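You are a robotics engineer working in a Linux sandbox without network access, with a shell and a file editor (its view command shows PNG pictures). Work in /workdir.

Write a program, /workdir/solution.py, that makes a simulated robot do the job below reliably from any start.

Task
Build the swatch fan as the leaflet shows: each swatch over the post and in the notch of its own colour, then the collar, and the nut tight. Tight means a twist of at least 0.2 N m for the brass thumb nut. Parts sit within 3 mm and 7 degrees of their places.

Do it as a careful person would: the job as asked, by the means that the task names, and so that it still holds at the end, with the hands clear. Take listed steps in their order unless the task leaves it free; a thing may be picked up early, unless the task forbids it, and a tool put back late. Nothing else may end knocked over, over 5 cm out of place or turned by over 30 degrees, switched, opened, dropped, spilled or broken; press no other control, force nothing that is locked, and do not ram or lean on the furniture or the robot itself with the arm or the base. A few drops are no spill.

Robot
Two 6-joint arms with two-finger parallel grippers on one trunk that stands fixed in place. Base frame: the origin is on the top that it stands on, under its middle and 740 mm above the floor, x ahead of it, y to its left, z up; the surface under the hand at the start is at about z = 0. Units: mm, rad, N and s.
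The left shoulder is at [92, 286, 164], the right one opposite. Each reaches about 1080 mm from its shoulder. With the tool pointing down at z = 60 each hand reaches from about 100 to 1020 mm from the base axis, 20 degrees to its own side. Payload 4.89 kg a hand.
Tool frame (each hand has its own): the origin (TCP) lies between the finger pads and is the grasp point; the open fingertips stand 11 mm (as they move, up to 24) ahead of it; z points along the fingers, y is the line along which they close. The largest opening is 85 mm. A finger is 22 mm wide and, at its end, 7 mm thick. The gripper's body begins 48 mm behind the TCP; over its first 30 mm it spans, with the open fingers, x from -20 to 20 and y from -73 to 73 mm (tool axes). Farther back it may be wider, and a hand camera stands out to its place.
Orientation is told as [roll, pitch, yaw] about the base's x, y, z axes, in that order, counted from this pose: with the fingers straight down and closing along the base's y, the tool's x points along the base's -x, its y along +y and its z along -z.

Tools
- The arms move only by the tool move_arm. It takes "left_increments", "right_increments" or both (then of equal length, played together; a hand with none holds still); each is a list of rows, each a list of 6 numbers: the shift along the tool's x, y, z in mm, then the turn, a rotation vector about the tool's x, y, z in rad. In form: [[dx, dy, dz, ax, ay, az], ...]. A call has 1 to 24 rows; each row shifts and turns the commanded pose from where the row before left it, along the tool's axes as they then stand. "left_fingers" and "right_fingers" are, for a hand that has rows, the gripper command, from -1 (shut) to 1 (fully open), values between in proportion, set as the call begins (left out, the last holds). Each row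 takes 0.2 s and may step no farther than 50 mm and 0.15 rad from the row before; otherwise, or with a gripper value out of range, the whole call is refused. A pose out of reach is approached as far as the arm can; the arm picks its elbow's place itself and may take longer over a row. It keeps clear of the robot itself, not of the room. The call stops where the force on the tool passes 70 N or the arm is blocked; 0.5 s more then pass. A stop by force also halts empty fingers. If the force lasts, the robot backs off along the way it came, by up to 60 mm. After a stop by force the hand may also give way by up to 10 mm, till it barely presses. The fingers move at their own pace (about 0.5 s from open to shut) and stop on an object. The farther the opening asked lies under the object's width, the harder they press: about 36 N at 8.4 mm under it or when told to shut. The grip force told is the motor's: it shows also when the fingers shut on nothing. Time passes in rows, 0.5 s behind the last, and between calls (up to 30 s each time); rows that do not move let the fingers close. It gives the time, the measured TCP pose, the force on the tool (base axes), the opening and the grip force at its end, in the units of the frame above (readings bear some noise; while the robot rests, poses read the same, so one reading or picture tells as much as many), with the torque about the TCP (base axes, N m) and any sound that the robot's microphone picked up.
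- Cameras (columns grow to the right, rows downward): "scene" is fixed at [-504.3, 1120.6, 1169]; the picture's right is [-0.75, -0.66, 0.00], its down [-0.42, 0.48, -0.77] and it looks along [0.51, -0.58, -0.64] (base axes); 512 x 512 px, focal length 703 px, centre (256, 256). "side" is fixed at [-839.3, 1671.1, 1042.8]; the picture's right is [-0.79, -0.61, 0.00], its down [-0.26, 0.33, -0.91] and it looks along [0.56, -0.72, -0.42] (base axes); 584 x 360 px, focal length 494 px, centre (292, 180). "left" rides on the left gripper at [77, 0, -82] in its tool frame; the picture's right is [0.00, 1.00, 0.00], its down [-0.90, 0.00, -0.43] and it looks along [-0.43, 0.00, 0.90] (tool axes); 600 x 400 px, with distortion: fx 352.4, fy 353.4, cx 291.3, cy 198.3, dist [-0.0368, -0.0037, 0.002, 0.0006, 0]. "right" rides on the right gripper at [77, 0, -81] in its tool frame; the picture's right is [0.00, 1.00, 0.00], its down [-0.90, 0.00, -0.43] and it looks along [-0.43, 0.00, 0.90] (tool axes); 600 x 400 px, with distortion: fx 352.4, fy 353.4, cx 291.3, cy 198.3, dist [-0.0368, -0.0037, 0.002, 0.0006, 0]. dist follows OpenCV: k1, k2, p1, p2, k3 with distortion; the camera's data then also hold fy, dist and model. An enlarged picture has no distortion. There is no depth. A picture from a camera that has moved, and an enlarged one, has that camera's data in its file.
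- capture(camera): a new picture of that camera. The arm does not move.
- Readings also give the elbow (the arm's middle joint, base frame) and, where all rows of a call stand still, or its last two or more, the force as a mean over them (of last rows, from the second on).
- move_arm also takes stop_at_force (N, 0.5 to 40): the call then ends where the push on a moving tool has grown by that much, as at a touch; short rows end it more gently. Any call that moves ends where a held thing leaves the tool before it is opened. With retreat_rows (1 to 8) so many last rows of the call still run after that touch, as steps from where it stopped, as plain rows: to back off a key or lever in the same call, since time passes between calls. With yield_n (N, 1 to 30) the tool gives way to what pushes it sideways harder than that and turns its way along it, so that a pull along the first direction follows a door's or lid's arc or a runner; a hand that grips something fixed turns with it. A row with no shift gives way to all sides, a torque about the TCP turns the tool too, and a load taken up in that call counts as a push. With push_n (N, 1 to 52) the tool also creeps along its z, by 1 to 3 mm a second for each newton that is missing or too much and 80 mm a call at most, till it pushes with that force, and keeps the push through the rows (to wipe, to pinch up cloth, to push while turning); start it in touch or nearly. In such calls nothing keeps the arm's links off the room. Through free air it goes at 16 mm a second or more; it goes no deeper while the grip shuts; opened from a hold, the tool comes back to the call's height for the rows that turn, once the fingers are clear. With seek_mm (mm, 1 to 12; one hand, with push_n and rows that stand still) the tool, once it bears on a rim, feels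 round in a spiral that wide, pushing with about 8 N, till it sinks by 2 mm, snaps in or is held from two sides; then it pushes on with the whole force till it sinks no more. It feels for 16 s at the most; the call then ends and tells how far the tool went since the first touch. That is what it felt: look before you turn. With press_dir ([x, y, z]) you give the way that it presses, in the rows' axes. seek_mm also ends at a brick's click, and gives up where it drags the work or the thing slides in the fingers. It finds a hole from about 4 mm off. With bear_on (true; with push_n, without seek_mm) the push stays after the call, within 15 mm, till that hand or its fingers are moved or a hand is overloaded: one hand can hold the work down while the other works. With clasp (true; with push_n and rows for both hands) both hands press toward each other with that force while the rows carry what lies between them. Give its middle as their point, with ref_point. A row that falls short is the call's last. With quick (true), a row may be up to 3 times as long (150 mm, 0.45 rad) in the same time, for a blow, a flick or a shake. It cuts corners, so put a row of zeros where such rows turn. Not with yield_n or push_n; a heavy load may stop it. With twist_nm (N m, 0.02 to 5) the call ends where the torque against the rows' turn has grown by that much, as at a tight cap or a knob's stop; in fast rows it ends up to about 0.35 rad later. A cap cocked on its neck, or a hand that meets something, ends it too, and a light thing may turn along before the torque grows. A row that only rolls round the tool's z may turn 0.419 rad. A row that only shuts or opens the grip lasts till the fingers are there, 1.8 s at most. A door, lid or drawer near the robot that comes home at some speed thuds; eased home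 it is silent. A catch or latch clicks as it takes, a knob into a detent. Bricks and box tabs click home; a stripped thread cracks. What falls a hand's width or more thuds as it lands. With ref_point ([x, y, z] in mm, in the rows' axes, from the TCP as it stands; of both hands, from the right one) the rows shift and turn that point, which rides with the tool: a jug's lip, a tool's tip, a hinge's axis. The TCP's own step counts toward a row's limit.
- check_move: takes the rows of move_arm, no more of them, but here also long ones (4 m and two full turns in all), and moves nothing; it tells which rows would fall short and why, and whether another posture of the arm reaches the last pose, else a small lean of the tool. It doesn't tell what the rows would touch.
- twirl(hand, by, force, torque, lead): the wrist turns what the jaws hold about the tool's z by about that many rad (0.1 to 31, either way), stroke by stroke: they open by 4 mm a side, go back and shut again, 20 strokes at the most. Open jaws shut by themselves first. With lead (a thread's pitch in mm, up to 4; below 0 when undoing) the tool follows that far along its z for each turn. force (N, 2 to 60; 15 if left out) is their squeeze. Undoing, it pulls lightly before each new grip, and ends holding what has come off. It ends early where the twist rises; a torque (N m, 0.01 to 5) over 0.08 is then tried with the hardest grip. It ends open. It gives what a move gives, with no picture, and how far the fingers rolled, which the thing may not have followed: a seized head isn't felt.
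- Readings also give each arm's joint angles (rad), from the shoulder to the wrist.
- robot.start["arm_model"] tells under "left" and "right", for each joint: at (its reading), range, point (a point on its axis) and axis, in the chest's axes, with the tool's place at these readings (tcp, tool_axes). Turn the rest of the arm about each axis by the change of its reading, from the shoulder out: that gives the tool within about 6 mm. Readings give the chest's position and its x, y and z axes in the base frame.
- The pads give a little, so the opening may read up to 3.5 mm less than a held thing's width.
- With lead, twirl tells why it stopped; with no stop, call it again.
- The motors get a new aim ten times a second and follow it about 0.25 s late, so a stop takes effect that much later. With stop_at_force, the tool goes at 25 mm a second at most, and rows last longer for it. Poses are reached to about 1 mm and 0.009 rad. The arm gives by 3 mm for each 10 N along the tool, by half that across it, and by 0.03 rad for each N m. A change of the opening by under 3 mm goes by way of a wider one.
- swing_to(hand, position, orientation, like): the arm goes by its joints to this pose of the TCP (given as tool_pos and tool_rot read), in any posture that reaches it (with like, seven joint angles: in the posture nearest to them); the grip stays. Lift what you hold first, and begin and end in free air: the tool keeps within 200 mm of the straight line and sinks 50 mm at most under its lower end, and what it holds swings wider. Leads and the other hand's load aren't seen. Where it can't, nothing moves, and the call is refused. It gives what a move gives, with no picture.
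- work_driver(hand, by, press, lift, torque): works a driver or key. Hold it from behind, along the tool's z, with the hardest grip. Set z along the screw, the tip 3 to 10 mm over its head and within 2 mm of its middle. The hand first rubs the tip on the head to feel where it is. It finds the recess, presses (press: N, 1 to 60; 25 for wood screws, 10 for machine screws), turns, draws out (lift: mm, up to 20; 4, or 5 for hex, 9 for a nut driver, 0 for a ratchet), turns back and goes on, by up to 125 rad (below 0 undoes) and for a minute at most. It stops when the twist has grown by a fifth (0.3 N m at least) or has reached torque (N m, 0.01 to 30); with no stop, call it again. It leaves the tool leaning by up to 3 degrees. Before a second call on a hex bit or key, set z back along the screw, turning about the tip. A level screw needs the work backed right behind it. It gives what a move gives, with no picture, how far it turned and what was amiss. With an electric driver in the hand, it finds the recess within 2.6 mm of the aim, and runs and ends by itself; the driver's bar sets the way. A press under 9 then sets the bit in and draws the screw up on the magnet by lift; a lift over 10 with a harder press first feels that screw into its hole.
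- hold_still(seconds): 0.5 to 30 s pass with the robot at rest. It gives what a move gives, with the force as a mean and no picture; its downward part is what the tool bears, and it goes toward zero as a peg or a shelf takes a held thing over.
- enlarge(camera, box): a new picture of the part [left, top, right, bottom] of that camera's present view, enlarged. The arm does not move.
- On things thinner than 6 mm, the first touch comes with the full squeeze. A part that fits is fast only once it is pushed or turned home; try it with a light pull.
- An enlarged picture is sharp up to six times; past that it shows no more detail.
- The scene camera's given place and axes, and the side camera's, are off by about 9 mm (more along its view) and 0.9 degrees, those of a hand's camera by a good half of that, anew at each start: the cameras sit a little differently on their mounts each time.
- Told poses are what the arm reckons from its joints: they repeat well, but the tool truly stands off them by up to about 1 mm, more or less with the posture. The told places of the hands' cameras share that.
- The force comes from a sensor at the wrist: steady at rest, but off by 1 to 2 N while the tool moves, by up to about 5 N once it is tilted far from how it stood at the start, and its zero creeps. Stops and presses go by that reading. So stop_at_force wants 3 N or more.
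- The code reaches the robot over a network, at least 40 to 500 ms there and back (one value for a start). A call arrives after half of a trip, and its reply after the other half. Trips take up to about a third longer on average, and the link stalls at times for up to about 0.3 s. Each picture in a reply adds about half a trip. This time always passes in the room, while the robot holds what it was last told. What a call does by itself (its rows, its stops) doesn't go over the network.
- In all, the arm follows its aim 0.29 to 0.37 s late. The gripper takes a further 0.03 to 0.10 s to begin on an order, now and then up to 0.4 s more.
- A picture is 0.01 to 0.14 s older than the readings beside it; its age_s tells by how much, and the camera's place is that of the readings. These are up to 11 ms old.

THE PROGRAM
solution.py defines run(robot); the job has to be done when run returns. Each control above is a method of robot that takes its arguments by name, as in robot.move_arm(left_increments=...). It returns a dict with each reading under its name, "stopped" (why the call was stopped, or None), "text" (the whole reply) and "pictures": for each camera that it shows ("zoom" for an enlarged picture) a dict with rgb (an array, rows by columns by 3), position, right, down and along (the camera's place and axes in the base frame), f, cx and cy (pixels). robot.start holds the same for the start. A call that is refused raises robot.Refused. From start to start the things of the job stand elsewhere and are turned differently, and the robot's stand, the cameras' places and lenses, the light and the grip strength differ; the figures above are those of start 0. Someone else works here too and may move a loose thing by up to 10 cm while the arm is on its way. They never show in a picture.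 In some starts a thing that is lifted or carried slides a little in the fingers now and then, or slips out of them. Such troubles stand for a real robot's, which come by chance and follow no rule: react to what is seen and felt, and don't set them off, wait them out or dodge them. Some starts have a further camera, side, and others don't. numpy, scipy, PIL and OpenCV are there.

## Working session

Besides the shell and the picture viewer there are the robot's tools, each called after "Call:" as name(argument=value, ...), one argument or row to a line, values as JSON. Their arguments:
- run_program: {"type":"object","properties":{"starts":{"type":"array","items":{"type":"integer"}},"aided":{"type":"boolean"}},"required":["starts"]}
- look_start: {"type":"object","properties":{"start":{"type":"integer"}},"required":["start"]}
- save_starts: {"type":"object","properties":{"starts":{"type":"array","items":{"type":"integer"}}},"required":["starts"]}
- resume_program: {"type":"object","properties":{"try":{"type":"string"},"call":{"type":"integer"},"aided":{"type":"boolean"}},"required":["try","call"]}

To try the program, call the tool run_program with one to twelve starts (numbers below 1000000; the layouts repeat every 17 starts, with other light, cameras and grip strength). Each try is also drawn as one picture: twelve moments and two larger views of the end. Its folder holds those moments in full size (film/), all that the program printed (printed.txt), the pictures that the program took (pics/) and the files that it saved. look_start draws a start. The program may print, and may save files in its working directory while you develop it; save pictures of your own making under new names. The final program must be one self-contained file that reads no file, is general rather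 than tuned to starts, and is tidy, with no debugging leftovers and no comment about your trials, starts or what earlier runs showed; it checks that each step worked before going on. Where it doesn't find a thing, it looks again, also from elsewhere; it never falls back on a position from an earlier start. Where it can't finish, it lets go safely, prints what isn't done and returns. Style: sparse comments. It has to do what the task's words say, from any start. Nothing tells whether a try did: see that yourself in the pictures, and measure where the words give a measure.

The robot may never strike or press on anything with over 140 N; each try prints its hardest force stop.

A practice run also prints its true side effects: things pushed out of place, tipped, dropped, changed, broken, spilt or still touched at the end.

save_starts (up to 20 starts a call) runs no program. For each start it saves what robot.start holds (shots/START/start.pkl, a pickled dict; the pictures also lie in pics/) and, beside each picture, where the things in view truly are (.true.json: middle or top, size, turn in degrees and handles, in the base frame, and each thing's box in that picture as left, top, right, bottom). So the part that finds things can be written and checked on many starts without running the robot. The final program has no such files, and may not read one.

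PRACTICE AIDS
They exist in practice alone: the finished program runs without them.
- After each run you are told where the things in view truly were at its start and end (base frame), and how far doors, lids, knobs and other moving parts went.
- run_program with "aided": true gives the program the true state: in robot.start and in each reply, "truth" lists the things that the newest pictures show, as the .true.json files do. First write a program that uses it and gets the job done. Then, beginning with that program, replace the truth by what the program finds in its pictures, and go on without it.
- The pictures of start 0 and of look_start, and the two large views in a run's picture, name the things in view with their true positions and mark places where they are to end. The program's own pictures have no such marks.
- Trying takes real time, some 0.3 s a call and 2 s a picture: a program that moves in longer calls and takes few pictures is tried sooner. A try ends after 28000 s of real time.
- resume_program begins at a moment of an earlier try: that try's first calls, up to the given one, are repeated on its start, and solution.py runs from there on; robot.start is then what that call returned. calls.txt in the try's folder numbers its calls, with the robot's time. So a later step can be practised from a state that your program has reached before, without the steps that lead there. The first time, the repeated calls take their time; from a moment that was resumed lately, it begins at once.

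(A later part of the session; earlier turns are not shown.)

```bash
cd /workdir; cat dev/job.py
```

```text
TIGHT, SNUG = 0.2, 0.12


class Job:
    def __init__(self, robot):
        self.arms = [Arm(robot, side) for side in ("left", "right")]
        self.stand, self.collar, self.nut = Stand(), Collar(), Nut()
        self.swatches = [Swatch(k) for k in range(len(COLOURS))]
        self.loose = self.swatches + [self.collar, self.nut]
        self.homes, self.board, self.span = [], Model(), (-500.0, 500.0)
        self.active = self.arms[1]

    def known(self, *without):
        return [t for t in [self.stand] + self.loose if t.T is not None and t not in without]

    def scene(self, *without):
        scene = Model()
        for thing in self.known(*without):
            if not any(arm.load is thing for arm in self.arms):
                scene.add(thing.model, thing.T, 0)
        return scene

    def bound(self):
        """Keeps the arms to where the stand and the swatches have been found."""
        self.homes = [shifted(s.T, (RAIL - s.T[2, 3]) * UP) for s in self.swatches if s.T is not None]
        self.board = board_model(self.homes) if self.homes else Model()
        y = np.vstack([thing.points() for thing in self.known(self.collar, self.nut)])[:, 1]
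        self.span = y.min(), y.max()
        for arm, spare in zip(self.arms, (500, 230)):
            arm.room = max(ROOM, np.max(arm.out * (y - arm.base[1])) + spare)
            if self.homes:
                arm.front = np.median([carry(T, self.swatches[0].outline)[:, 0].max() for T in self.homes]) + 50

    def within(self, p):
        return (p[..., 0] < self.active.front) & (p[..., 1] > self.span[0] - 200) & (p[..., 1] < self.span[1] + 200)

    def use(self, arm, anew=False):
        self.arms[arm is self.arms[0]].park(anew)
        self.active, arm.crowded = arm, False

    def by_handiness(self, y):
        return sorted(self.arms, key=lambda arm: -arm.out * y - 100 * (arm is self.active) - 2000 * bool(arm.load))

    def draw_back(self):
        for arm in sorted(self.arms, key=lambda arm: arm.out * arm.pose[1, 3]):
            x, y, z = arm.pose[:3, 3]
            arm.play([frame(arm.pose[:3, :3], [at, y, min(z, CEILING)]) for at in (x, 360)])
            arm.park()

    def look_over(self, y, across=False):
        """Two wide views of the work top at this y."""
        views = []
        for x, z, pitch in ((350, 290, 0.0), (280, 270, 0.44)):
            for arm in sorted(self.arms, key=lambda arm: -arm.out * y):
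                yaws = [0.0, math.pi / 2 * arm.out * (pitch == 0)][::-1 if across else 1]
                poses = [frame(tool_rot(yaw, pitch), [x + d, y, z]) for d in (0, 50, 100) for yaw in yaws]
                poses = list(filter(arm.reaches, poses))
                if poses:
                    self.use(arm)
                    if arm.reach_any(poses):
                        arm.ready()
                        views.append(arm.look())
                        break
        return views

    def explore(self):
        """Looks over the work top, going on outward as far as the stand and the swatches lie."""
        views, visited, stations = [], [], [-200, 200]
        while stations:
            visited += stations
            views += [view for y in stations for view in self.look_over(y)]
            for thing in [self.stand] + self.swatches:
                thing.T = thing.spot(views, lambda p: p[..., 0] < 900, [], anyhow=False)
            if self.known():
                self.bound()
            stations = [y for y in self.span if len(self.known()) <= len(self.swatches) and all(abs(y - done) > 100 for done in visited)]
        if not self.homes:
            raise Setback("no swatches are to be seen")
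        self.find([self.collar, self.nut], views)

    def survey(self, thing, attempt):
        low, high = self.span
        stations = [(low + high) / 2, low + 50, high - 50] if attempt % 2 else [low + 130, high - 130]
        self.find([thing], [view for y in stations for view in self.look_over(y, attempt % 2)])

    def find(self, things, views):
        for thing in things:
            T = thing.spot(views, self.within, self.holes_taken(thing))
            thing.T = thing.T if T is None else T

    def holes_taken(self, thing):
        return [carry(t.T, (0, 0, getattr(t, "height", HUB))) for t in self.known(thing, self.stand)]

    def face(self, thing, unlike=None, only=None):
        """Brings a hand's camera to bear on this thing; returns that arm, if any."""
        cover = self.scene(thing).add(MAST) if thing is not self.stand else Model().add(MAST)
        for arm in self.arms:
            cover.add(Model().block(ring(70, -160, 8), ring(70, 70, 8)), frame(pos=arm.base))
        for arm in [only] if only else self.by_handiness(thing.points()[:, 1].mean()):
            poses = arm.viewpoints(thing.points(), cover, unlike)
            if poses:
                self.use(arm)
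                if arm.reach_any(poses):
                    arm.ready()
                    return arm
        return None

    def inspect(self, thing, unlike=None):
        """Measures the pose of a thing from two sides; returns the views, and whether it is there."""
        arm, scene, last = self.face(thing, unlike) or self.face(thing), self.scene(thing), thing.T
        if not arm:
            return [None], False
        views = [arm.look(thing.points(), 25)]
        T, quality = thing.match(views, scene)
        if quality < thing.sure:
            middle = thing.points().mean(0)
            rough = thing.spot([arm.look()], lambda p: self.within(p) & (norm((p - middle)[..., :2], axis=-1) < 170),
                               self.holes_taken(thing))
            if rough is not None:
                thing.T = rough
                views = [arm.look(thing.points(), 25)]
                T, quality = thing.match(views, scene)
        if quality > 0.7 * thing.sure:
            thing.T = T
            if arm := self.face(thing, views[0]):
                views.append(arm.look(thing.points(), 25))
                T, quality = thing.match(views, scene)
        thing.T = last
        if len(views) < 2 or quality < thing.sure:
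            return views, False
        if thing is self.stand:
            for part in self.known(thing):
                if self.at_post(part):
                    part.T = T @ inv(last) @ part.T
        thing.T = T
        if thing is not self.stand and self.at_post(thing):
            among = [view.among(self.scene(self.stand)) for view in views]
            S, quality = fit(among, self.stand.model, self.stand.T, [2, 2, 2, 0.002, 0.002, 0.02], pivot=(0, 0, 30))
            self.stand.T = S if quality > self.stand.sure else self.stand.T
        return views, views[-1].frames(thing.points()).all()

    def align(self, arm):
        views = []
        while len(views) < 2 and self.face(self.stand, views[0] if views else None, arm):
            views.append(arm.look(self.stand.points(), 25).among(self.scene(self.stand)))
        if len(views) == 2:
            arm.align(views, self.stand)

    def at_post(self, part):
        return norm(carry(inv(self.stand.T), part.T[:3, 3])[:2]) < 12

    def seated(self, part):
        return part.sits(inv(self.stand.T @ part.seat) @ part.T)

    def locate(self, thing):
        views, thing.ruled_out = [None], []
        for attempt in range(4):
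            if attempt >= 2 or thing.T is None:
                self.survey(thing, attempt)
            if thing.T is not None:
                views, there = self.inspect(thing, views[0])
                if there:
                    return views
                thing.ruled_out += [thing.points().mean(0)] * (attempt > 0)
        raise Setback(f"the {thing.name} is nowhere to be seen")

    def way_in(self, part, held, yaw):
        """The tool's poses beside the post, over it and at the seat, for a part held so."""
        seat = self.stand.T @ part.seat @ frame(about_z(yaw))
        over = seat @ frame(pos=[0, 0, POST + 8 - part.seat[2, 3]]) @ inv(held)
        hub = held[0, 3]
        aside = [hub - 40, -24, 0] if hub < -10 else [-max(24, 40 - hub), 0, 0]
        shift = over[:3, :3] @ aside
        return [shifted(over, shift - seat[:3, 2] * (seat[:3, 2] @ shift)), over, seat @ inv(held)]

    def way_over(self, held, spot):
        """The tool's poses that hang a swatch from its nail, stand it on its hub and draw it down the other way up."""
        angles, length = np.linspace(0.33, 1.37, 9), NAIL[0] + 11
        hung = frame(turn([0, angles[0] - math.pi / 2, 0]) @ turn([math.pi, 0, 0])) @ frame(pos=-NAIL) @ inv(held)
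        lean = tilt_of(-hung[:3, 2]) - 0.3
        path = [frame(turn([0, -lean * ramp(a, 0.6, angles[-1]), 0]),
                      [NAIL[0] - 1.5 * length * (0.98 - math.sin(a)), 0, BOARD - spot[2, 3] + length * math.cos(a)]) for a in angles]
        return [spot @ T @ hung for T in [shifted(path[0], 8 * UP)] + path]

    def ways(self, arm, part, held):
        """The ways on for a part held so that this arm's joints allow: round on the post, over onto its back, to the post."""
        if self.seated(part):
            way = [part.T @ frame(about_z(angle)) @ inv(held) for angle in 0.9 * np.array([0, 1, 2, 3, 1, -1, -2, -3])]
            if all(map(arm.reaches, way)):
                yield way
        elif part.overturned and part.width(inv(held)) == NAIL_WIDTH:
            scene = self.scene(part)
            for spot in self.spots(part, behind=45):
                way = self.way_over(held, spot)
                if all(map(arm.reaches, way)) and all(self.clearance(scene, T, NAIL_WIDTH + 8, 0) > 0 for T in way):
                    yield way
        elif not part.overturned and tilt_of(-held[:3, 2]) < 0.3:
            ways = [self.way_in(part, held, yaw) for yaw in part.seat_yaws]
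            yield from (way for way in sorted(ways, key=lambda way: abs(arm.twist(way[0]))) if all(map(arm.reaches, way)))

    def way(self, arm, part, held):
        return next((way for way in self.ways(arm, part, held) if arm.can(arm.route(way[0]) + way[1:])), None)

    def clearance(self, scene, tool, width, floor):
        swept = [carry(tool, hand_points(width) - [0, 0, back]) for back in range(2, 20, 3)]
        return min(scene.room(np.vstack(swept)) - 1, self.board.room(swept[0]), swept[0][:, 2].min() - floor)

    def choices(self, part, T, *leans):
        """The grips on a part that lies at T, each with how awkward, how cramped and how ill-tried it is."""
        scene, floor = self.scene(part), min(BOARD, carry(T, part.model.edges[:, :3])[:, 2].min())
        return [(grip, cost + 5 * max(0, -self.clearance(scene, T @ grip, part.width(grip) + 12, floor))
                 + 3 * sum(alike(T @ grip, bad) for bad in part.bad_grips)) for grip, cost in part.grips(T, *leans)]

    def leads_on(self, arm, part, T, grip):
        return arm.reaches(T @ grip) and any(self.ways(arm, part, inv(grip)))

    def plan(self, part, *leans):
        """An arm and a grip for this part: one that leads on if there is any, else one to lay it down elsewhere."""
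        choices = self.choices(part, part.T, *leans)
        least = min(cost for _, cost in choices)
        for direct, worst in ((True, 1.4), (True, 8), (False, least + 3), (False, least + 30)):
            for arm in self.by_handiness((part.T[1, 3] + self.stand.T[1, 3]) / 2):
                usable = [(cost + 0.3 * abs(arm.twist(part.T @ grip)) + 2 * (grip[0, 0] > 0 and part in self.swatches), grip)
                          for grip, cost in choices if cost < worst and arm.reaches(part.T @ grip)
                          and (self.leads_on(arm, part, part.T, grip) if direct else part.width(grip) != NAIL_WIDTH)]
                usable = [grip for _, grip in sorted(usable, key=lambda u: u[0])[:14]]
                for anew in (False, True, True):
                    if not usable or anew and not arm.crowded:
                        break
                    self.use(arm, anew)
                    for grip in usable:
                        if (arm.can(arm.route(self.hover(part, grip)) + [part.T @ grip])
                                and (not direct or self.way(arm, part, inv(grip)))):
                            return arm, grip
        raise Setback(f"no hand gets at the {part.name}")

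    def hover(self, part, grip, back=30.0):
        return part.T @ grip @ frame(pos=[0, 0, -back])

    def approach(self, part, *leans):
        """Brings an open hand round this part, after a last look from just above it."""
        arm, grip = self.plan(part, *leans)
        part.bad_grips.append(part.T @ grip)
        arm.fingers(part.width(grip) + 12)
        arm.travel(self.hover(part, grip))
        marks = part.points() if part.overturned else carry(part.T, [(0, 0, 0), 1.7 * grip[:3, 3] * [1, 1, 0]])
        view = arm.look(marks, 20).among(self.scene(part))
        arm.trust(0.7)
        T, quality = part.near([view], part.T, np.minimum(part.spread, [4, 4, 2, 0.01, 0.01, 1]), 10)
        if quality < part.sure:
            raise Setback(f"the {part.name} is no longer where it was")
        part.T = T
        arm.move([self.hover(part, grip, 8)], step=12)
        if not arm.play([part.T @ grip], step=1.5, stop_at_force=4):
            if (arm.pose - part.T @ grip)[2, 3] > 2.2:
                raise Setback(f"the fingers met something beside the {part.name}")
            arm.move([arm.aim @ frame(pos=[0, 0, -0.7])])
        return arm

    def pick(self, part):
        arm = self.approach(part)
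        held = inv(arm.pose) @ part.T
        width = part.width(inv(held))
        arm.fingers(0)
        if abs(arm.width - width) > 3:
            arm.fingers(width + 12)
            raise Setback(f"the fingers did not get hold of the {part.name}")
        part.bad_grips.pop()
        arm.load, arm.held, arm.grasp = part, held, width
        arm.rise(self.stand.T[:3, 2])

    def sight(self, arm, part):
        """Measures, from beside the post, how the part sits in the fingers and just where the post stands."""
        stand = self.stand
        marks = np.vstack([(arm.pose @ arm.held)[:3, 3], carry(stand.T, [(0, 0, POST), part.seat[:3, 3]])])
        views = [arm.look(at_load=True), arm.look(marks, 16, at_load=True)]
        arm.trust(0.5)
        spread = np.minimum(part.spread, [3, 1, 2, 0.03, 0.08, 0.03])
        pads = (0, 0, tip_ahead(arm.grasp) - 3)
        starts = [nudged(arm.pose, pads, spin=(0, a, 0)) @ arm.held for a in (0, 0.1, -0.1, 0.25, -0.25)]
        T, quality = part.near(views, starts[0], spread)
        if quality < 0.7:
            T, quality = best([(T, quality)] + [part.near(views, P, spread, 8) for P in starts])
        if quality < 0.4:
            raise Setback(f"the {part.name} is not to be made out in the fingers")
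        arm.held = inv(arm.pose) @ T
        views = [view.among(Model().add(part.model, T, 0)) for view in views]
        S, quality = stand.near(views, stand.T, [2, 2, 1, 0.001, 0.001, 0.02])
        tipped, better = fit(views, stand.model, S, [2, 2, 2, 0.03, 0.03, 0.02], pivot=stand.pivot)
        S, quality = best([(S, quality), (tipped, better - 0.1)])
        top, sharp = fit(views[1:], stand.top, S, [1, 1, 0.01, 1e-4, 1e-4, 1e-4], (0.6, 0.4, 0.3, 0.3))
        if max(quality, sharp) < 0.35:
            raise Setback("the post is no longer where it was")
        stand.T = top if sharp > 0.35 else S

    def thread(self, arm, part, yaw):
        """Lowers the held part over the post to its seat; it wiggles where that catches, and feels round on the tip."""
        seat, tip = self.stand.T @ part.seat @ frame(about_z(yaw)), POST - part.seat[2, 3]
        aside, caught, catches, way = np.zeros(2), math.inf, 0, 0.0

        def at(z, x=0.0, y=0.0, spin=0.0):
            return seat @ frame(about_z(spin), [*(aside + [x, y]), z]) @ inv(arm.held)

        arm.move([at(tip + 4)], step=15)
        while catches < 6:
            free = arm.play([at(-2)], step=0.5, stop_at_force=4)
            x, y, z = (inv(seat) @ arm.pose @ arm.held)[:3, 3]
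            if free or z < (min(4.5, tip - 4) if catches > 1 else 1.6):
                return seat
            if z < caught - 2.5:
                caught, catches, way = z, 0, math.atan2(aside[1] - y, aside[0] - x)
            if catches and z > tip - 4:
                lifted = at(z + 2)
                aside = 1.5 * np.array([(1, 0), (-1, 0), (0, 1), (0, -1), (0, 0)][catches - 1])
                arm.move([lifted, at(z + 2)], step=1)
            else:
                sweep = np.array([1.8 * math.cos(way), 1.8 * math.sin(way), 0.012 * (-1) ** catches])
                arm.move([at(z - 1.2, *k * sweep) for k in (0, 1, -1, 0)], step=0.5, swing=0.005)
            catches, way = catches + 1, way + 2.0
        raise Setback(f"the {part.name} does not go down the post")

    def let_go(self, arm, T):
        part, arm.load = arm.load, None
        part.T = T
        arm.fingers(arm.grasp + 8)
        arm.rise(self.stand.T[:3, 2])

    def spots(self, part, behind=0):
        """Free places to lay this part down, on the rails or in their row, the handiest first."""
        middle, scene, found = np.mean(self.homes, 0)[:, 3], self.scene(part), []
        swatch = part in self.swatches
        body = np.linspace(part.outline[0] - [behind, 0, 0], part.outline[len(part.outline) // 2], 16)
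        for home in self.homes:
            for d in (0, 80, 130, 180):
                place = home @ frame(pos=[43, d * np.sign((inv(home) @ middle)[1]), 0 if swatch and not d else BOARD - RAIL])
                for yaw in (0, math.pi)[:1 + swatch]:
                    T = place @ frame(about_z(yaw)) @ frame(pos=[-43 * swatch, 0, 0])
                    if scene.room(carry(T, body)) > 32 and self.board.room(carry(T, body + 6 * UP * swatch)) > 0:
                        found.append((2 * d + 100 * yaw + 500 * part.laid_at(T) + abs(T[1, 3] - self.stand.T[1, 3]), T))
        return [T for _, T in sorted(found, key=lambda f: f[0])]

    def rests(self, arm, spot, most):
        """Tool poses that put the load on this spot, as nearly upright as a lean of the tool by most allows."""
        part, poses = arm.load, []
        for yaw in part.seat_yaws:
            T = spot @ frame(about_z(yaw))
            lean = lean_of(-(T @ inv(arm.held))[:3, 2])
            T = frame(turn(-lean * ramp(most, norm(lean) + 1e-9, 0)) @ T[:3, :3], T[:3, 3])
            tool = T @ inv(arm.held)
            lowest = carry(T, part.model.edges[:, :3])[:, 2].min(), carry(tool, hand_points(arm.grasp))[:, 2].min()
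            lifts = spot[2, 3] - lowest[0], BOARD - lowest[1]
            if lifts[1] < lifts[0] + 12:
                poses.append(shifted(tool, max(lifts) * UP))
        return sorted(poses, key=lambda T: abs(arm.twist(T)))

    def set_down(self, arm):
        part, scene = arm.load, self.scene()
        part.bad_spots.append(part.T)

        @cache
        def promising(i):
            return not part.laid_at(spots[i]) and any(cost < 8 and self.leads_on(other, part, spots[i], grip)
                                                      for grip, cost in self.choices(part, spots[i], [0.0]) for other in self.arms)

        spots = self.spots(part)
        for most, choosy in ((0.85, True), (0.85, False), (0.65, False), (0.4, False)):
            for i, spot in enumerate(spots):
                for tool in filter(arm.reaches, self.rests(arm, spot, most)):
                    above, below = shifted(tool, 8 * UP), shifted(tool, (-6 - spot[2, 3]) * UP)
                    if (self.clearance(scene, tool, arm.grasp + 8, 0) > 0 and (not choosy or promising(i))
                            and arm.can(arm.route(above) + [below])):
                        arm.travel(above)
                        arm.play([below], step=1.0, stop_at_force=3)
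                        return self.let_go(arm, arm.pose @ arm.held)
        raise Setback(f"there is no place to lay the {part.name} down")

    def turn_over(self, arm, way):
        arm.travel(way[0])
        arm.play(way[1:], step=6, swing=0.05, stop_at_force=20)
        nail = carry(arm.pose @ arm.held, NAIL)
        along = way[-1][:3, 3] - way[0][:3, 3]
        self.let_go(arm, frame(about_z(math.atan2(along[1], along[0])), np.r_[nail[:2], RAIL]) @ frame(pos=[-NAIL[0], 0, 0]))

    def deliver(self, arm, part):
        """Takes the held part to its seat, or else turns it over or lays it down for a better grip; tells which."""
        way = self.way(arm, part, arm.held)
        if way and part.overturned:
            self.turn_over(arm, way)
            return False
        if way:
            yaw = yaw_of((inv(self.stand.T @ part.seat) @ way[-1] @ arm.held)[:3, :3])
            arm.travel(way[0])
            self.sight(arm, part)
            if tilt_of(-arm.held[:3, 2]) < 0.35:
                self.let_go(arm, self.thread(arm, part, yaw))
                return True
        self.set_down(arm)
        return False

    def recover(self):
        self.active.rise(self.stand.T[:3, 2])
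        self.locate(self.stand)

    def mount(self, part):
        placed, shaken, setbacks = False, False, 0
        for _ in range(24):
            try:
                if shaken:
                    self.recover()
                    shaken = False
                arm = next((arm for arm in self.arms if arm.load), None)
                if arm:
                    self.use(arm)
                    placed = self.deliver(arm, part) if setbacks < 3 else self.set_down(arm)
                    continue
                self.locate(part)
                if self.seated(part):
                    return
                if placed:
                    raise Setback(f"the {part.name} does not sit in its place")
                self.pick(part)
                setbacks = 0
            except Setback as setback:
                print(f"Trying again: {setback}.")
                placed, shaken, setbacks = False, True, setbacks + 1
        raise Setback(f"the {part.name} could not be put in its place")

    def at_nut(self):
        nut, stand = self.nut, self.stand.T
        nut.T = frame(stand[:3, :3] @ about_z(yaw_of(stand[:3, :3].T @ nut.T[:3, :3])), nut.T[:3, 3])
        arm = self.approach(nut, [0.0])
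        nut.bad_grips.pop()
        return arm

    def screw(self):
        """Runs the nut down the post till the twist rises, then tightens it by feel; returns the twist that it bore."""
        snug, borne, least = False, 0.0, TIGHT + 0.05
        for _ in range(10):
            arm = self.at_nut()
            held = inv(arm.pose) @ self.nut.T
            if snug:
                least = max(least - 0.01, TIGHT + 0.02)
                borne = arm.wrench(least, TIGHT + 0.07)
                snug = borne > SNUG
            else:
                snug = arm.twirl(15, SNUG)
            self.nut.T = arm.pose @ held
            arm.rise(self.stand.T[:3, 2])
            if borne > least:
                break
        return borne

    def tighten(self):
        for _ in range(4):
            self.mount(self.nut)
            try:
                borne = self.screw()
                self.locate(self.nut)
                gap = carry(inv(self.stand.T @ self.collar.seat), self.nut.T[:3, 3])[2] - self.collar.height
                if borne > TIGHT + 0.01 and gap < 2:
                    return borne
                raise Setback(f"the nut bears {borne:.2f} N m and stands {gap:.1f} mm over the collar")
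            except Setback as setback:
                print(f"Trying again: {setback}.")
                self.recover()
        raise Setback("the nut could not be made tight")

    def review(self):
        views = self.locate(self.stand)
        for swatch in self.swatches:
            if not swatch.resembles(views, self.stand.T @ swatch.seat):
                raise Setback(f"the {swatch.name} is not seen in its notch")

    def build(self):
        self.draw_back()
        self.explore()
        self.locate(self.stand)
        for arm in sorted(self.arms, key=lambda arm: arm is not self.active):
            self.align(arm)
        for part in self.swatches + [self.collar]:
            self.mount(part)
            self.loose.remove(part)
            self.stand.take(part)
        borne = self.tighten()
        self.loose.remove(self.nut)
        self.review()
        return borne

    def stand_down(self):
        for arm in sorted(self.arms, key=lambda arm: arm is not self.active):
            for step in (lambda: arm.rise(UP), lambda: arm.load and self.set_down(arm), arm.park):
                try:
                    step()
                except Setback as setback:
                    print(f"While clearing the hands: {setback}.")


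def run(robot):
    job = Job(robot)
    try:
        print(f"The fan is built, and the nut bore {job.build():.2f} N m.")
    except Setback as setback:
        print(f"Not finished: {setback}. Not done: {', '.join(part.name for part in job.loose) or 'the last check'}.")
    finally:
        job.stand_down()
```

```bash
cd /workdir; cat dev/things.py; cat dev/parts.py
```

```text
class Thing:
    """T is where it was last seen; outline is what a close-up of it has to show; lies are the ways it may lie."""

    spread = np.array([4, 4, 4, 0.05, 0.05, 0.05])
    pivot = (0, 0, 0)
    yaws = rolls = [0.0]
    sure, plain, deepest = 0.45, 0.75, -15
    one_view = [1, 1, 1, 0.1, 0.1, 1]

    def __init__(self, name, model, outline):
        self.name, self.model, self.outline = name, model, np.array(outline, float)
        self.T = None
        self.lies, self.ruled_out = [], []

    def points(self):
        return carry(self.T, self.outline)

    def spot(self, views, allowed, taken, anyhow=True):
        """Its rough pose from its colours, or None."""
        found = []
        for lie in self.lies if anyhow else self.lies[:1]:
            found.append(search(views, *lie, allowed))
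            if found[-1][1] > 0.72:
                break
        T, score = best(found)
        return T if score > 0.5 else None

    def guesses(self, views):
        middle = self.points().mean(0)
        found = [search(views, *lie, lambda p: norm(p - middle, axis=-1) < 90) for lie in self.lies]
        found = [T for T, score in found if score > 0.35]
        near = [[nudged(P, self.pivot, spin=(roll, 0, 0)) for P in depths(views[-1], T, 12) for roll in self.rolls] for T in found]
        return found + [P for poses in near for P, _ in slide(views[-1], self.model, poses, 6, keep=3)]

    def resembles(self, views, T):
        yaw_pitch = math.atan2(T[1, 0], T[0, 0]), -math.asin(T[2, 0])
        origin = carry(T, self.pivot) - attitude(yaw_pitch).apply(self.pivot)
        return likeness(views, self.lies[-1][0], np.r_[origin, yaw_pitch][None])[0] > 0.25

    def near(self, views, T, spread, reach=4.0, slack=1e-3):
        """Its pose and the quality of the fit, where it is known to within reach (mm)."""
        slid = slide(views[-1], self.model, [T @ frame(about_z(yaw)) for yaw in self.yaws], reach)
        return best(fit(views, self.model, P, spread, (2, 1.2, 0.7, 0.4, 0.3), self.pivot, slack) for P in [T] + [P for P, _ in slid])

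    def match(self, views, scene):
        """Its pose in these close-ups and the quality of the fit, 0 where it is not in them."""
        among = [view.among(scene) for view in views]
        spread = self.spread * (self.one_view if len(views) == 1 else 1)

        def refine(P):
            return fit(among, self.model, P, spread, pivot=self.pivot, slack=0.3)

        def possible(P):
            points = carry(P, self.model.edges[::5, :3])
            return (self.deepest < points[:, 2].min() < RAIL + 10 or scene.room(points) < 25) and self.resembles(views, P)

        T, quality = self.near(among, self.T, spread, slack=0.3)
        if quality < self.plain or not possible(T):
            T, quality = best(f for f in [*map(refine, self.guesses(views)), (T, quality)] if possible(f[0]))
        for x in np.random.default_rng(0).normal(size=(8, 6)) * spread * 0.4:
            if 0 < quality < self.plain:
                T, quality = best([(T, quality), refine(nudged(T, self.pivot, x[:3], x[3:]))])
        return self.which_way_up(among, T, quality, refine) if quality else (T, quality)

    def which_way_up(self, views, T, quality, refine):
        return (nudged(T, self.pivot, spin=(math.pi, 0, 0)) if T[2, 2] < 0 else T), quality


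def depths(view, T, span):
    return [shifted(T, d * unit(T[:3, 3] - view.eye)) for d in np.arange(-span, span + 1, 6)]


class Stand(Thing):
    spread = np.array([4, 4, 4, 0.03, 0.03, 0.04])
    pivot = (35, 0, 20)
    sure, plain = 0.3, 0.55

    def __init__(self):
        super().__init__("stand", stand_model(), [(-30, 0, 0), (43, 95, 0), (43, -95, 0), (105, 0, 0), (0, 0, POST)])
        self.lies = [(stand_probes(), (-1, 8), 0)]
        self.top = post_model().solid(ring(12, 10), ring(12, BOSS))

    def take(self, part):
        edges = self.model.edges
        edges[(norm(edges[:, :2], axis=1) < 11.5) & (edges[:, 2] < part.seat[2, 3] + 0.1), 13] *= 0.05
        self.model.add(part.model, part.seat, 0.5)
        self.top = post_model().add(part.model, part.seat)


class Part(Thing):
    """A grip pinches it at one of pinches, with the fingertips depth below; seat is its place on the stand."""

    overturned = False

    def __init__(self, *arguments):
        super().__init__(*arguments)
        self.bad_grips, self.bad_spots = [], []

    def laid_at(self, T):
        return sum(norm((T - spot)[:2, 3]) < 20 for spot in self.bad_spots)

    def grips(self, T, leans=(0.0, 0.25, -0.25, 0.5, -0.5, 0.8, -0.8)):
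        """For it lying at T: tool poses in its own frame, each with how awkward it is."""
        side, yaws, width, depth = self.hold(T)
        for (i, pinch), yaw, lean in product(enumerate(self.pinches), yaws, leans):
            grip = frame(side, pinch) @ pinched(tool_rot(yaw, lean), (0, 0, 0), width, depth)
            tool, askew = (T @ grip)[:3, :3], tilt_of(-grip[:3, 2])
            cost = 6 * askew + 10 * max(0, askew - 0.6) + 8 * max(0, tilt_of(-tool[:, 2]) - 0.3)
            yield grip, cost + 2 * i + 10 * abs(tool[2, 1])


class Swatch(Part):
    """T takes the side that lies up for its top; overturned tells whether that is truly its back."""

    pinches = [(r, 0, 2.3) for r in (30, 42, 54, 20)]
    seat_yaws, rolls = [0.0], list(np.arange(-3, 5) * math.pi / 8)
    pivot = (30, 0, 2.5)
    spread = np.array([4, 4, 4, 0.1, 0.05, 0.05])

    def __init__(self, k):
        super().__init__(COLOURS[k] + " swatch", swatch_model(COLOURS[k]), [(-11, 0, 0), (133, 0, 0)])
        self.colour, self.seat = COLOURS[k], notch_frame(k, BOSS + HUB * k)
        broad, narrow = swatch_probes(self.colour, 1), swatch_probes(self.colour, 0.25)
        self.lies = [(broad, (12, 17), 0), (broad, (0, 75), 0.7), (narrow, (0, 75), 0.7)]

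    def which_way_up(self, views, T, quality, refine):
        """The nail's domed face shows highlights from every side, its flat back none."""
        T, quality = super().which_way_up(views, T, quality, refine)
        x, y = np.meshgrid(np.arange(88, 140, 0.5), np.arange(-14, 14, 0.5))
        points, nail = carry(T, np.dstack([x, y, np.full(x.shape, 3.0)])), (abs(y) < 6) & (x > 99) & (x + 1.5 * abs(y) < 130)
        gloss = []
        for view in views:
            px = view.pixels(points)
            whole = view.shows(points[nail]).all() and view.tint(px[nail], TINTS.index(self.colour)).mean() > 0.6
            if whole and unit(view.eye - T[:3, 3]) @ T[:3, 2] > 0.4:
                gloss.append(np.sort(cv2.morphologyEx(view.sample(px).min(2), cv2.MORPH_TOPHAT, np.ones((11, 11)))[nail])[-6])
        self.overturned = min(gloss, default=1) < 0.12
        return T, quality

    def width(self, grip):
        return 4.0 if abs(grip[2, 1]) > 0.7 else NAIL_WIDTH if grip[0, 3] > 90 else 12.0

    def hold(self, T):
        if abs(T[2, 1]) > T[2, 2]:
            return turn([-math.copysign(math.pi / 2, T[2, 1]), 0, 0]), (0.0, math.pi), 4.0, 4.0
        return np.eye(3), (0.0, math.pi), 12.0, 3.3

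    def grips(self, T, *leans):
        if self.overturned:
            for lean, (depth, cost) in product((0.9, 0.7, 0.5), ((11.0, 1.0), (4.5, 3.0))):
                for rot in (tool_rot(0, lean), tool_rot(math.pi, -lean)):
                    yield pinched(rot, NAIL, NAIL_WIDTH, depth), cost - lean + 10 * abs(T[2, 1])
        for grip, cost in super().grips(T, *leans):
            yield grip, cost + 0.9 * (grip[0, 0] > 0)

    def sits(self, off):
        hub, stem = carry(off, [(0, 0, 0), (77, 0, 0)])
        return not self.overturned and max(norm(hub[:2]), abs(stem[1])) < 4 and max(abs(hub[2]), abs(stem[2])) < 2.5


class Washer(Part):
    """The collar or the nut: round, with a hole through its middle."""

    seat_yaws, one_view, deepest = list(np.arange(12) * math.pi / 6), 1, -5
    lying, on_rim = [np.zeros(3), *ring(0.65, 0, 8)], list(ring(math.pi / 2, 0, 16))

    def __init__(self, name, model, height):
        super().__init__(name, model, ring(13, height / 2, 4))
        self.height, self.pivot = height, self.pinches[0]

    def resembles(self, views, T):
        return True

    def width(self, grip):
        return self.diameter

    def hold(self, T):
        quarters = round(tilt_of(T[:3, 2]) / (math.pi / 2) - 0.1)
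        side = about_z(math.atan2(T[2, 1], T[2, 0]) * (quarters == 1)) @ turn([0, quarters * math.pi / 2, 0])
        return side, (0.0, math.pi) if quarters == 1 else self.seat_yaws, self.diameter, self.depths[quarters]

    def stances(self, leans, place, z):
        return [frame(turn(lean), place) @ frame(pos=[0, 0, -z]) for lean in leans]

    def brass(self, view, T):
        return view.tint(view.pixels(carry(T, ring(8, self.height))), TINTS.index("brass")).mean()

    def spot(self, views, allowed, taken, anyhow=True):
        found = []
        for view in views:
            for place in holes(view, BOARD + self.height):
                known = [view.on_level(view.pixels(p), place[2]) for p in taken + self.ruled_out]
                if allowed(place) and all(norm(p - place) > 16 for p in known):
                    for T, score in slide(view, self.model, self.stances(self.lying, place, self.height), 2):
                        found.append((T, score + self.shine * self.brass(view, T)))
        T, score = best(found)
        return T if score > 0.28 else None

    def guesses(self, views):
        middle, found = frame(pos=carry(self.T, self.pivot)), []
        for view in views:
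            for leans, keep in ((self.lying, 5), (self.on_rim, 3)):
                poses = [T for at in depths(view, middle, 48) for T in self.stances(leans, at[:3, 3], self.pivot[2])]
                found += [P for P, _ in slide(view, self.model, poses, 14, keep)]
        return found

    def sits(self, off):
        return norm(off[:2, 3]) < 4 and self.levels[0] < off[2, 3] < self.levels[1] and tilt_of(off[:3, 2]) < 0.14


class Collar(Washer):
    diameter, depths, pinches = 22.0, (2.5, 8.0), [(0, 0, 4)]
    spread = np.array([4, 4, 4, 0.08, 0.08, 1e-4])
    seat, levels, shine = frame(pos=[0, 0, BOSS + 6 * HUB]), (-3.5, 2.2), -0.3

    def __init__(self):
        super().__init__("collar", washer_model(8, 160), 8.0)


class Nut(Washer):
    diameter, depths, pinches = 25.0, (5.5, 8.0, 3.0), [(0, 0, 8.5)]
    spread = np.array([4, 4, 4, 0.08, 0.08, 0.3])
    yaws = list(np.radians([0, 5, 10, 15, -10, -5]))
    seat, levels, shine = frame(pos=[0, 0, 62]), (-9.5, 4.0), 0.3

    def __init__(self):
        super().__init__("nut", nut_model(), 13.0)

    def which_way_up(self, views, T, quality, refine):
        return best([(T, quality), refine(nudged(T, self.pivot, spin=(math.pi, 0, 0)))])


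COLOURS = ["red", "orange", "yellow", "green", "blue", "purple"]
BOARD, RAIL, BOSS, POST, HUB = 6.0, 15.0, 18.0, 68.0, 5.0
NAIL, NAIL_WIDTH = np.array([109.0, 0.0, 3.0]), 17.0


def notch_frame(k, z=0.0):
    return frame(about_z(math.radians(50 - 20 * k)), [0, 0, z])


def post_model():
    m = Model(1.0).solid(ring(2.85, BOSS), ring(2.85, 51.2), weights=(0, 1, 0))
    m.solid(ring(3.02, 51.2), ring(3.02, POST - 1), weights=(0.5, 1, 0))
    return m.solid(ring(3.02, POST - 1), ring(2.03, POST), weights=(0, 0, 1))


def stand_model():
    m = Model(1.5).add(post_model(), np.eye(4))
    front = [(104.7 * math.cos(a), 104.7 * math.sin(a)) for a in np.radians(np.linspace(-65.8, 65.8, 19))]
    back = [(30.6 * math.cos(a) - 1, 30.6 * math.sin(a)) for a in np.radians(np.linspace(138.4, 221.6, 7))]
    m.solid(flat(front + back, 0), flat(front + back, 9.4), weights=(0.1, 0.1, 0.2))
    m.solid(ring(12, 10), ring(12, BOSS))
    for k in range(6):
        floor = 17.1 + HUB * k
        block = Model(1.5).solid(rect(72, 82, -9.7, 9.7, 10), rect(72, 82, -9.7, 9.7, floor), weights=(1, 1, 0.3))
        for y in ((-9.7, -6.75), (6.75, 9.7)):
            block.solid(rect(72, 82, *y, floor), rect(72, 82, *y, floor + 4.95), weights=(0, 0.5, 0.2))
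        m.add(block, notch_frame(k))
    return m


def board_model(homes):
    """The work board, with its rails under the swatches that lie at these poses."""
    m, rails = Model(), Model()
    for x in (5, 80):
        rails.block(rect(x - 7, x + 7, -44, 44, BOARD - RAIL), rect(x - 7, x + 7, -44, 44, 0))
    for home in homes:
        m.add(rails, home)
    middle = frame(about_z(np.median([yaw_of(T[:3, :3]) for T in homes])), np.mean(homes, 0)[:3, 3] * [1, 1, 0])
    return m.block(*(carry(middle, rect(-120, 180, -390, 390, z)) for z in (-10, BOARD)))


def washer_model(height, least=0.0):
    m = Model(least=least).solid(ring(11.07, 0), ring(11.07, height), weights=(1, 1, 2))
    return m.circle(3.29, height, 2).circle(3.29, 0, 2, -UP)


def swatch_model(colour):
    half = [(98.3, 4.6), (100, 6.8), (103, 8.4), (115, 8.5), (120, 8.1), (125, 6.8), (129, 4.8), (133.1, 1.1)]
    nail = [(x, -y) for x, y in half] + half[::-1]
    m = washer_model(HUB).body(flat(nail, 0.5), flat(nail, 4.5), colour, 0.5)
    return m.body(rect(9, 99, -6, 6, 1), rect(9, 99, -6, 6, 4.1), colour, 0.4)


def nut_model():
    m = Model(least=160).solid(ring(7.5, 0), ring(7.5, 4), weights=(1, 1, 0))
    m.solid(ring(13, 4, 12, math.pi / 12), ring(13, 13, 12, math.pi / 12), weights=(1, 0.5, 2))
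    return m.circle(3.29, 13, 2).circle(3.29, 0, 2, -UP)


def probe(points, tint, weight):
    return np.c_[points, np.full(len(points), TINTS.index(tint)), np.full(len(points), weight)]


def swatch_probes(colour, breadth):
    """Where a swatch shows its colour and where not; on its edge it shows only a part of its breadth."""
    stem = [(x, 3.5 * (-1) ** i * (x < 122)) for i, x in enumerate(range(15, 128, 4))] + [(110, 6), (110, -6)]
    flanks = [(x, y) for x in range(20, 130, 15) for y in (-13, 13)] + [(139, 0), (145, 0)]
    stem, hub = (points * [1, breadth, 0] + [0, 0, 2.5 + 1.5 * breadth] for points in (flat(stem, 0), ring(7.5, 0, 8)))
    return np.vstack([probe(stem, colour, 1), probe(flat(flanks, 3), colour, -1.5),
                      probe(hub, colour, -1), probe(hub, "pale", 1), probe([(0, 0, HUB)], "pale", -2 * breadth)])


def stand_probes():
    rows = [probe(flat([(-20, 0), (0, 35), (0, -35), (40, 0), (45, 40), (45, -40), (96, 0)], 10), "dark", 0.5)]
    for k, colour in enumerate(COLOURS):
        notch = notch_frame(k, 17.1 + HUB * k)
        inside = [(77, 0, 0), (74, 3, 0), (80, -3, 0), (77, 8, 4), (77, -8, 4)]
        rows += [probe(carry(notch, inside), colour, 1), probe(carry(notch, [(77, 20, 0), (77, -20, 0)]), colour, -1)]
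    return np.vstack(rows)
```

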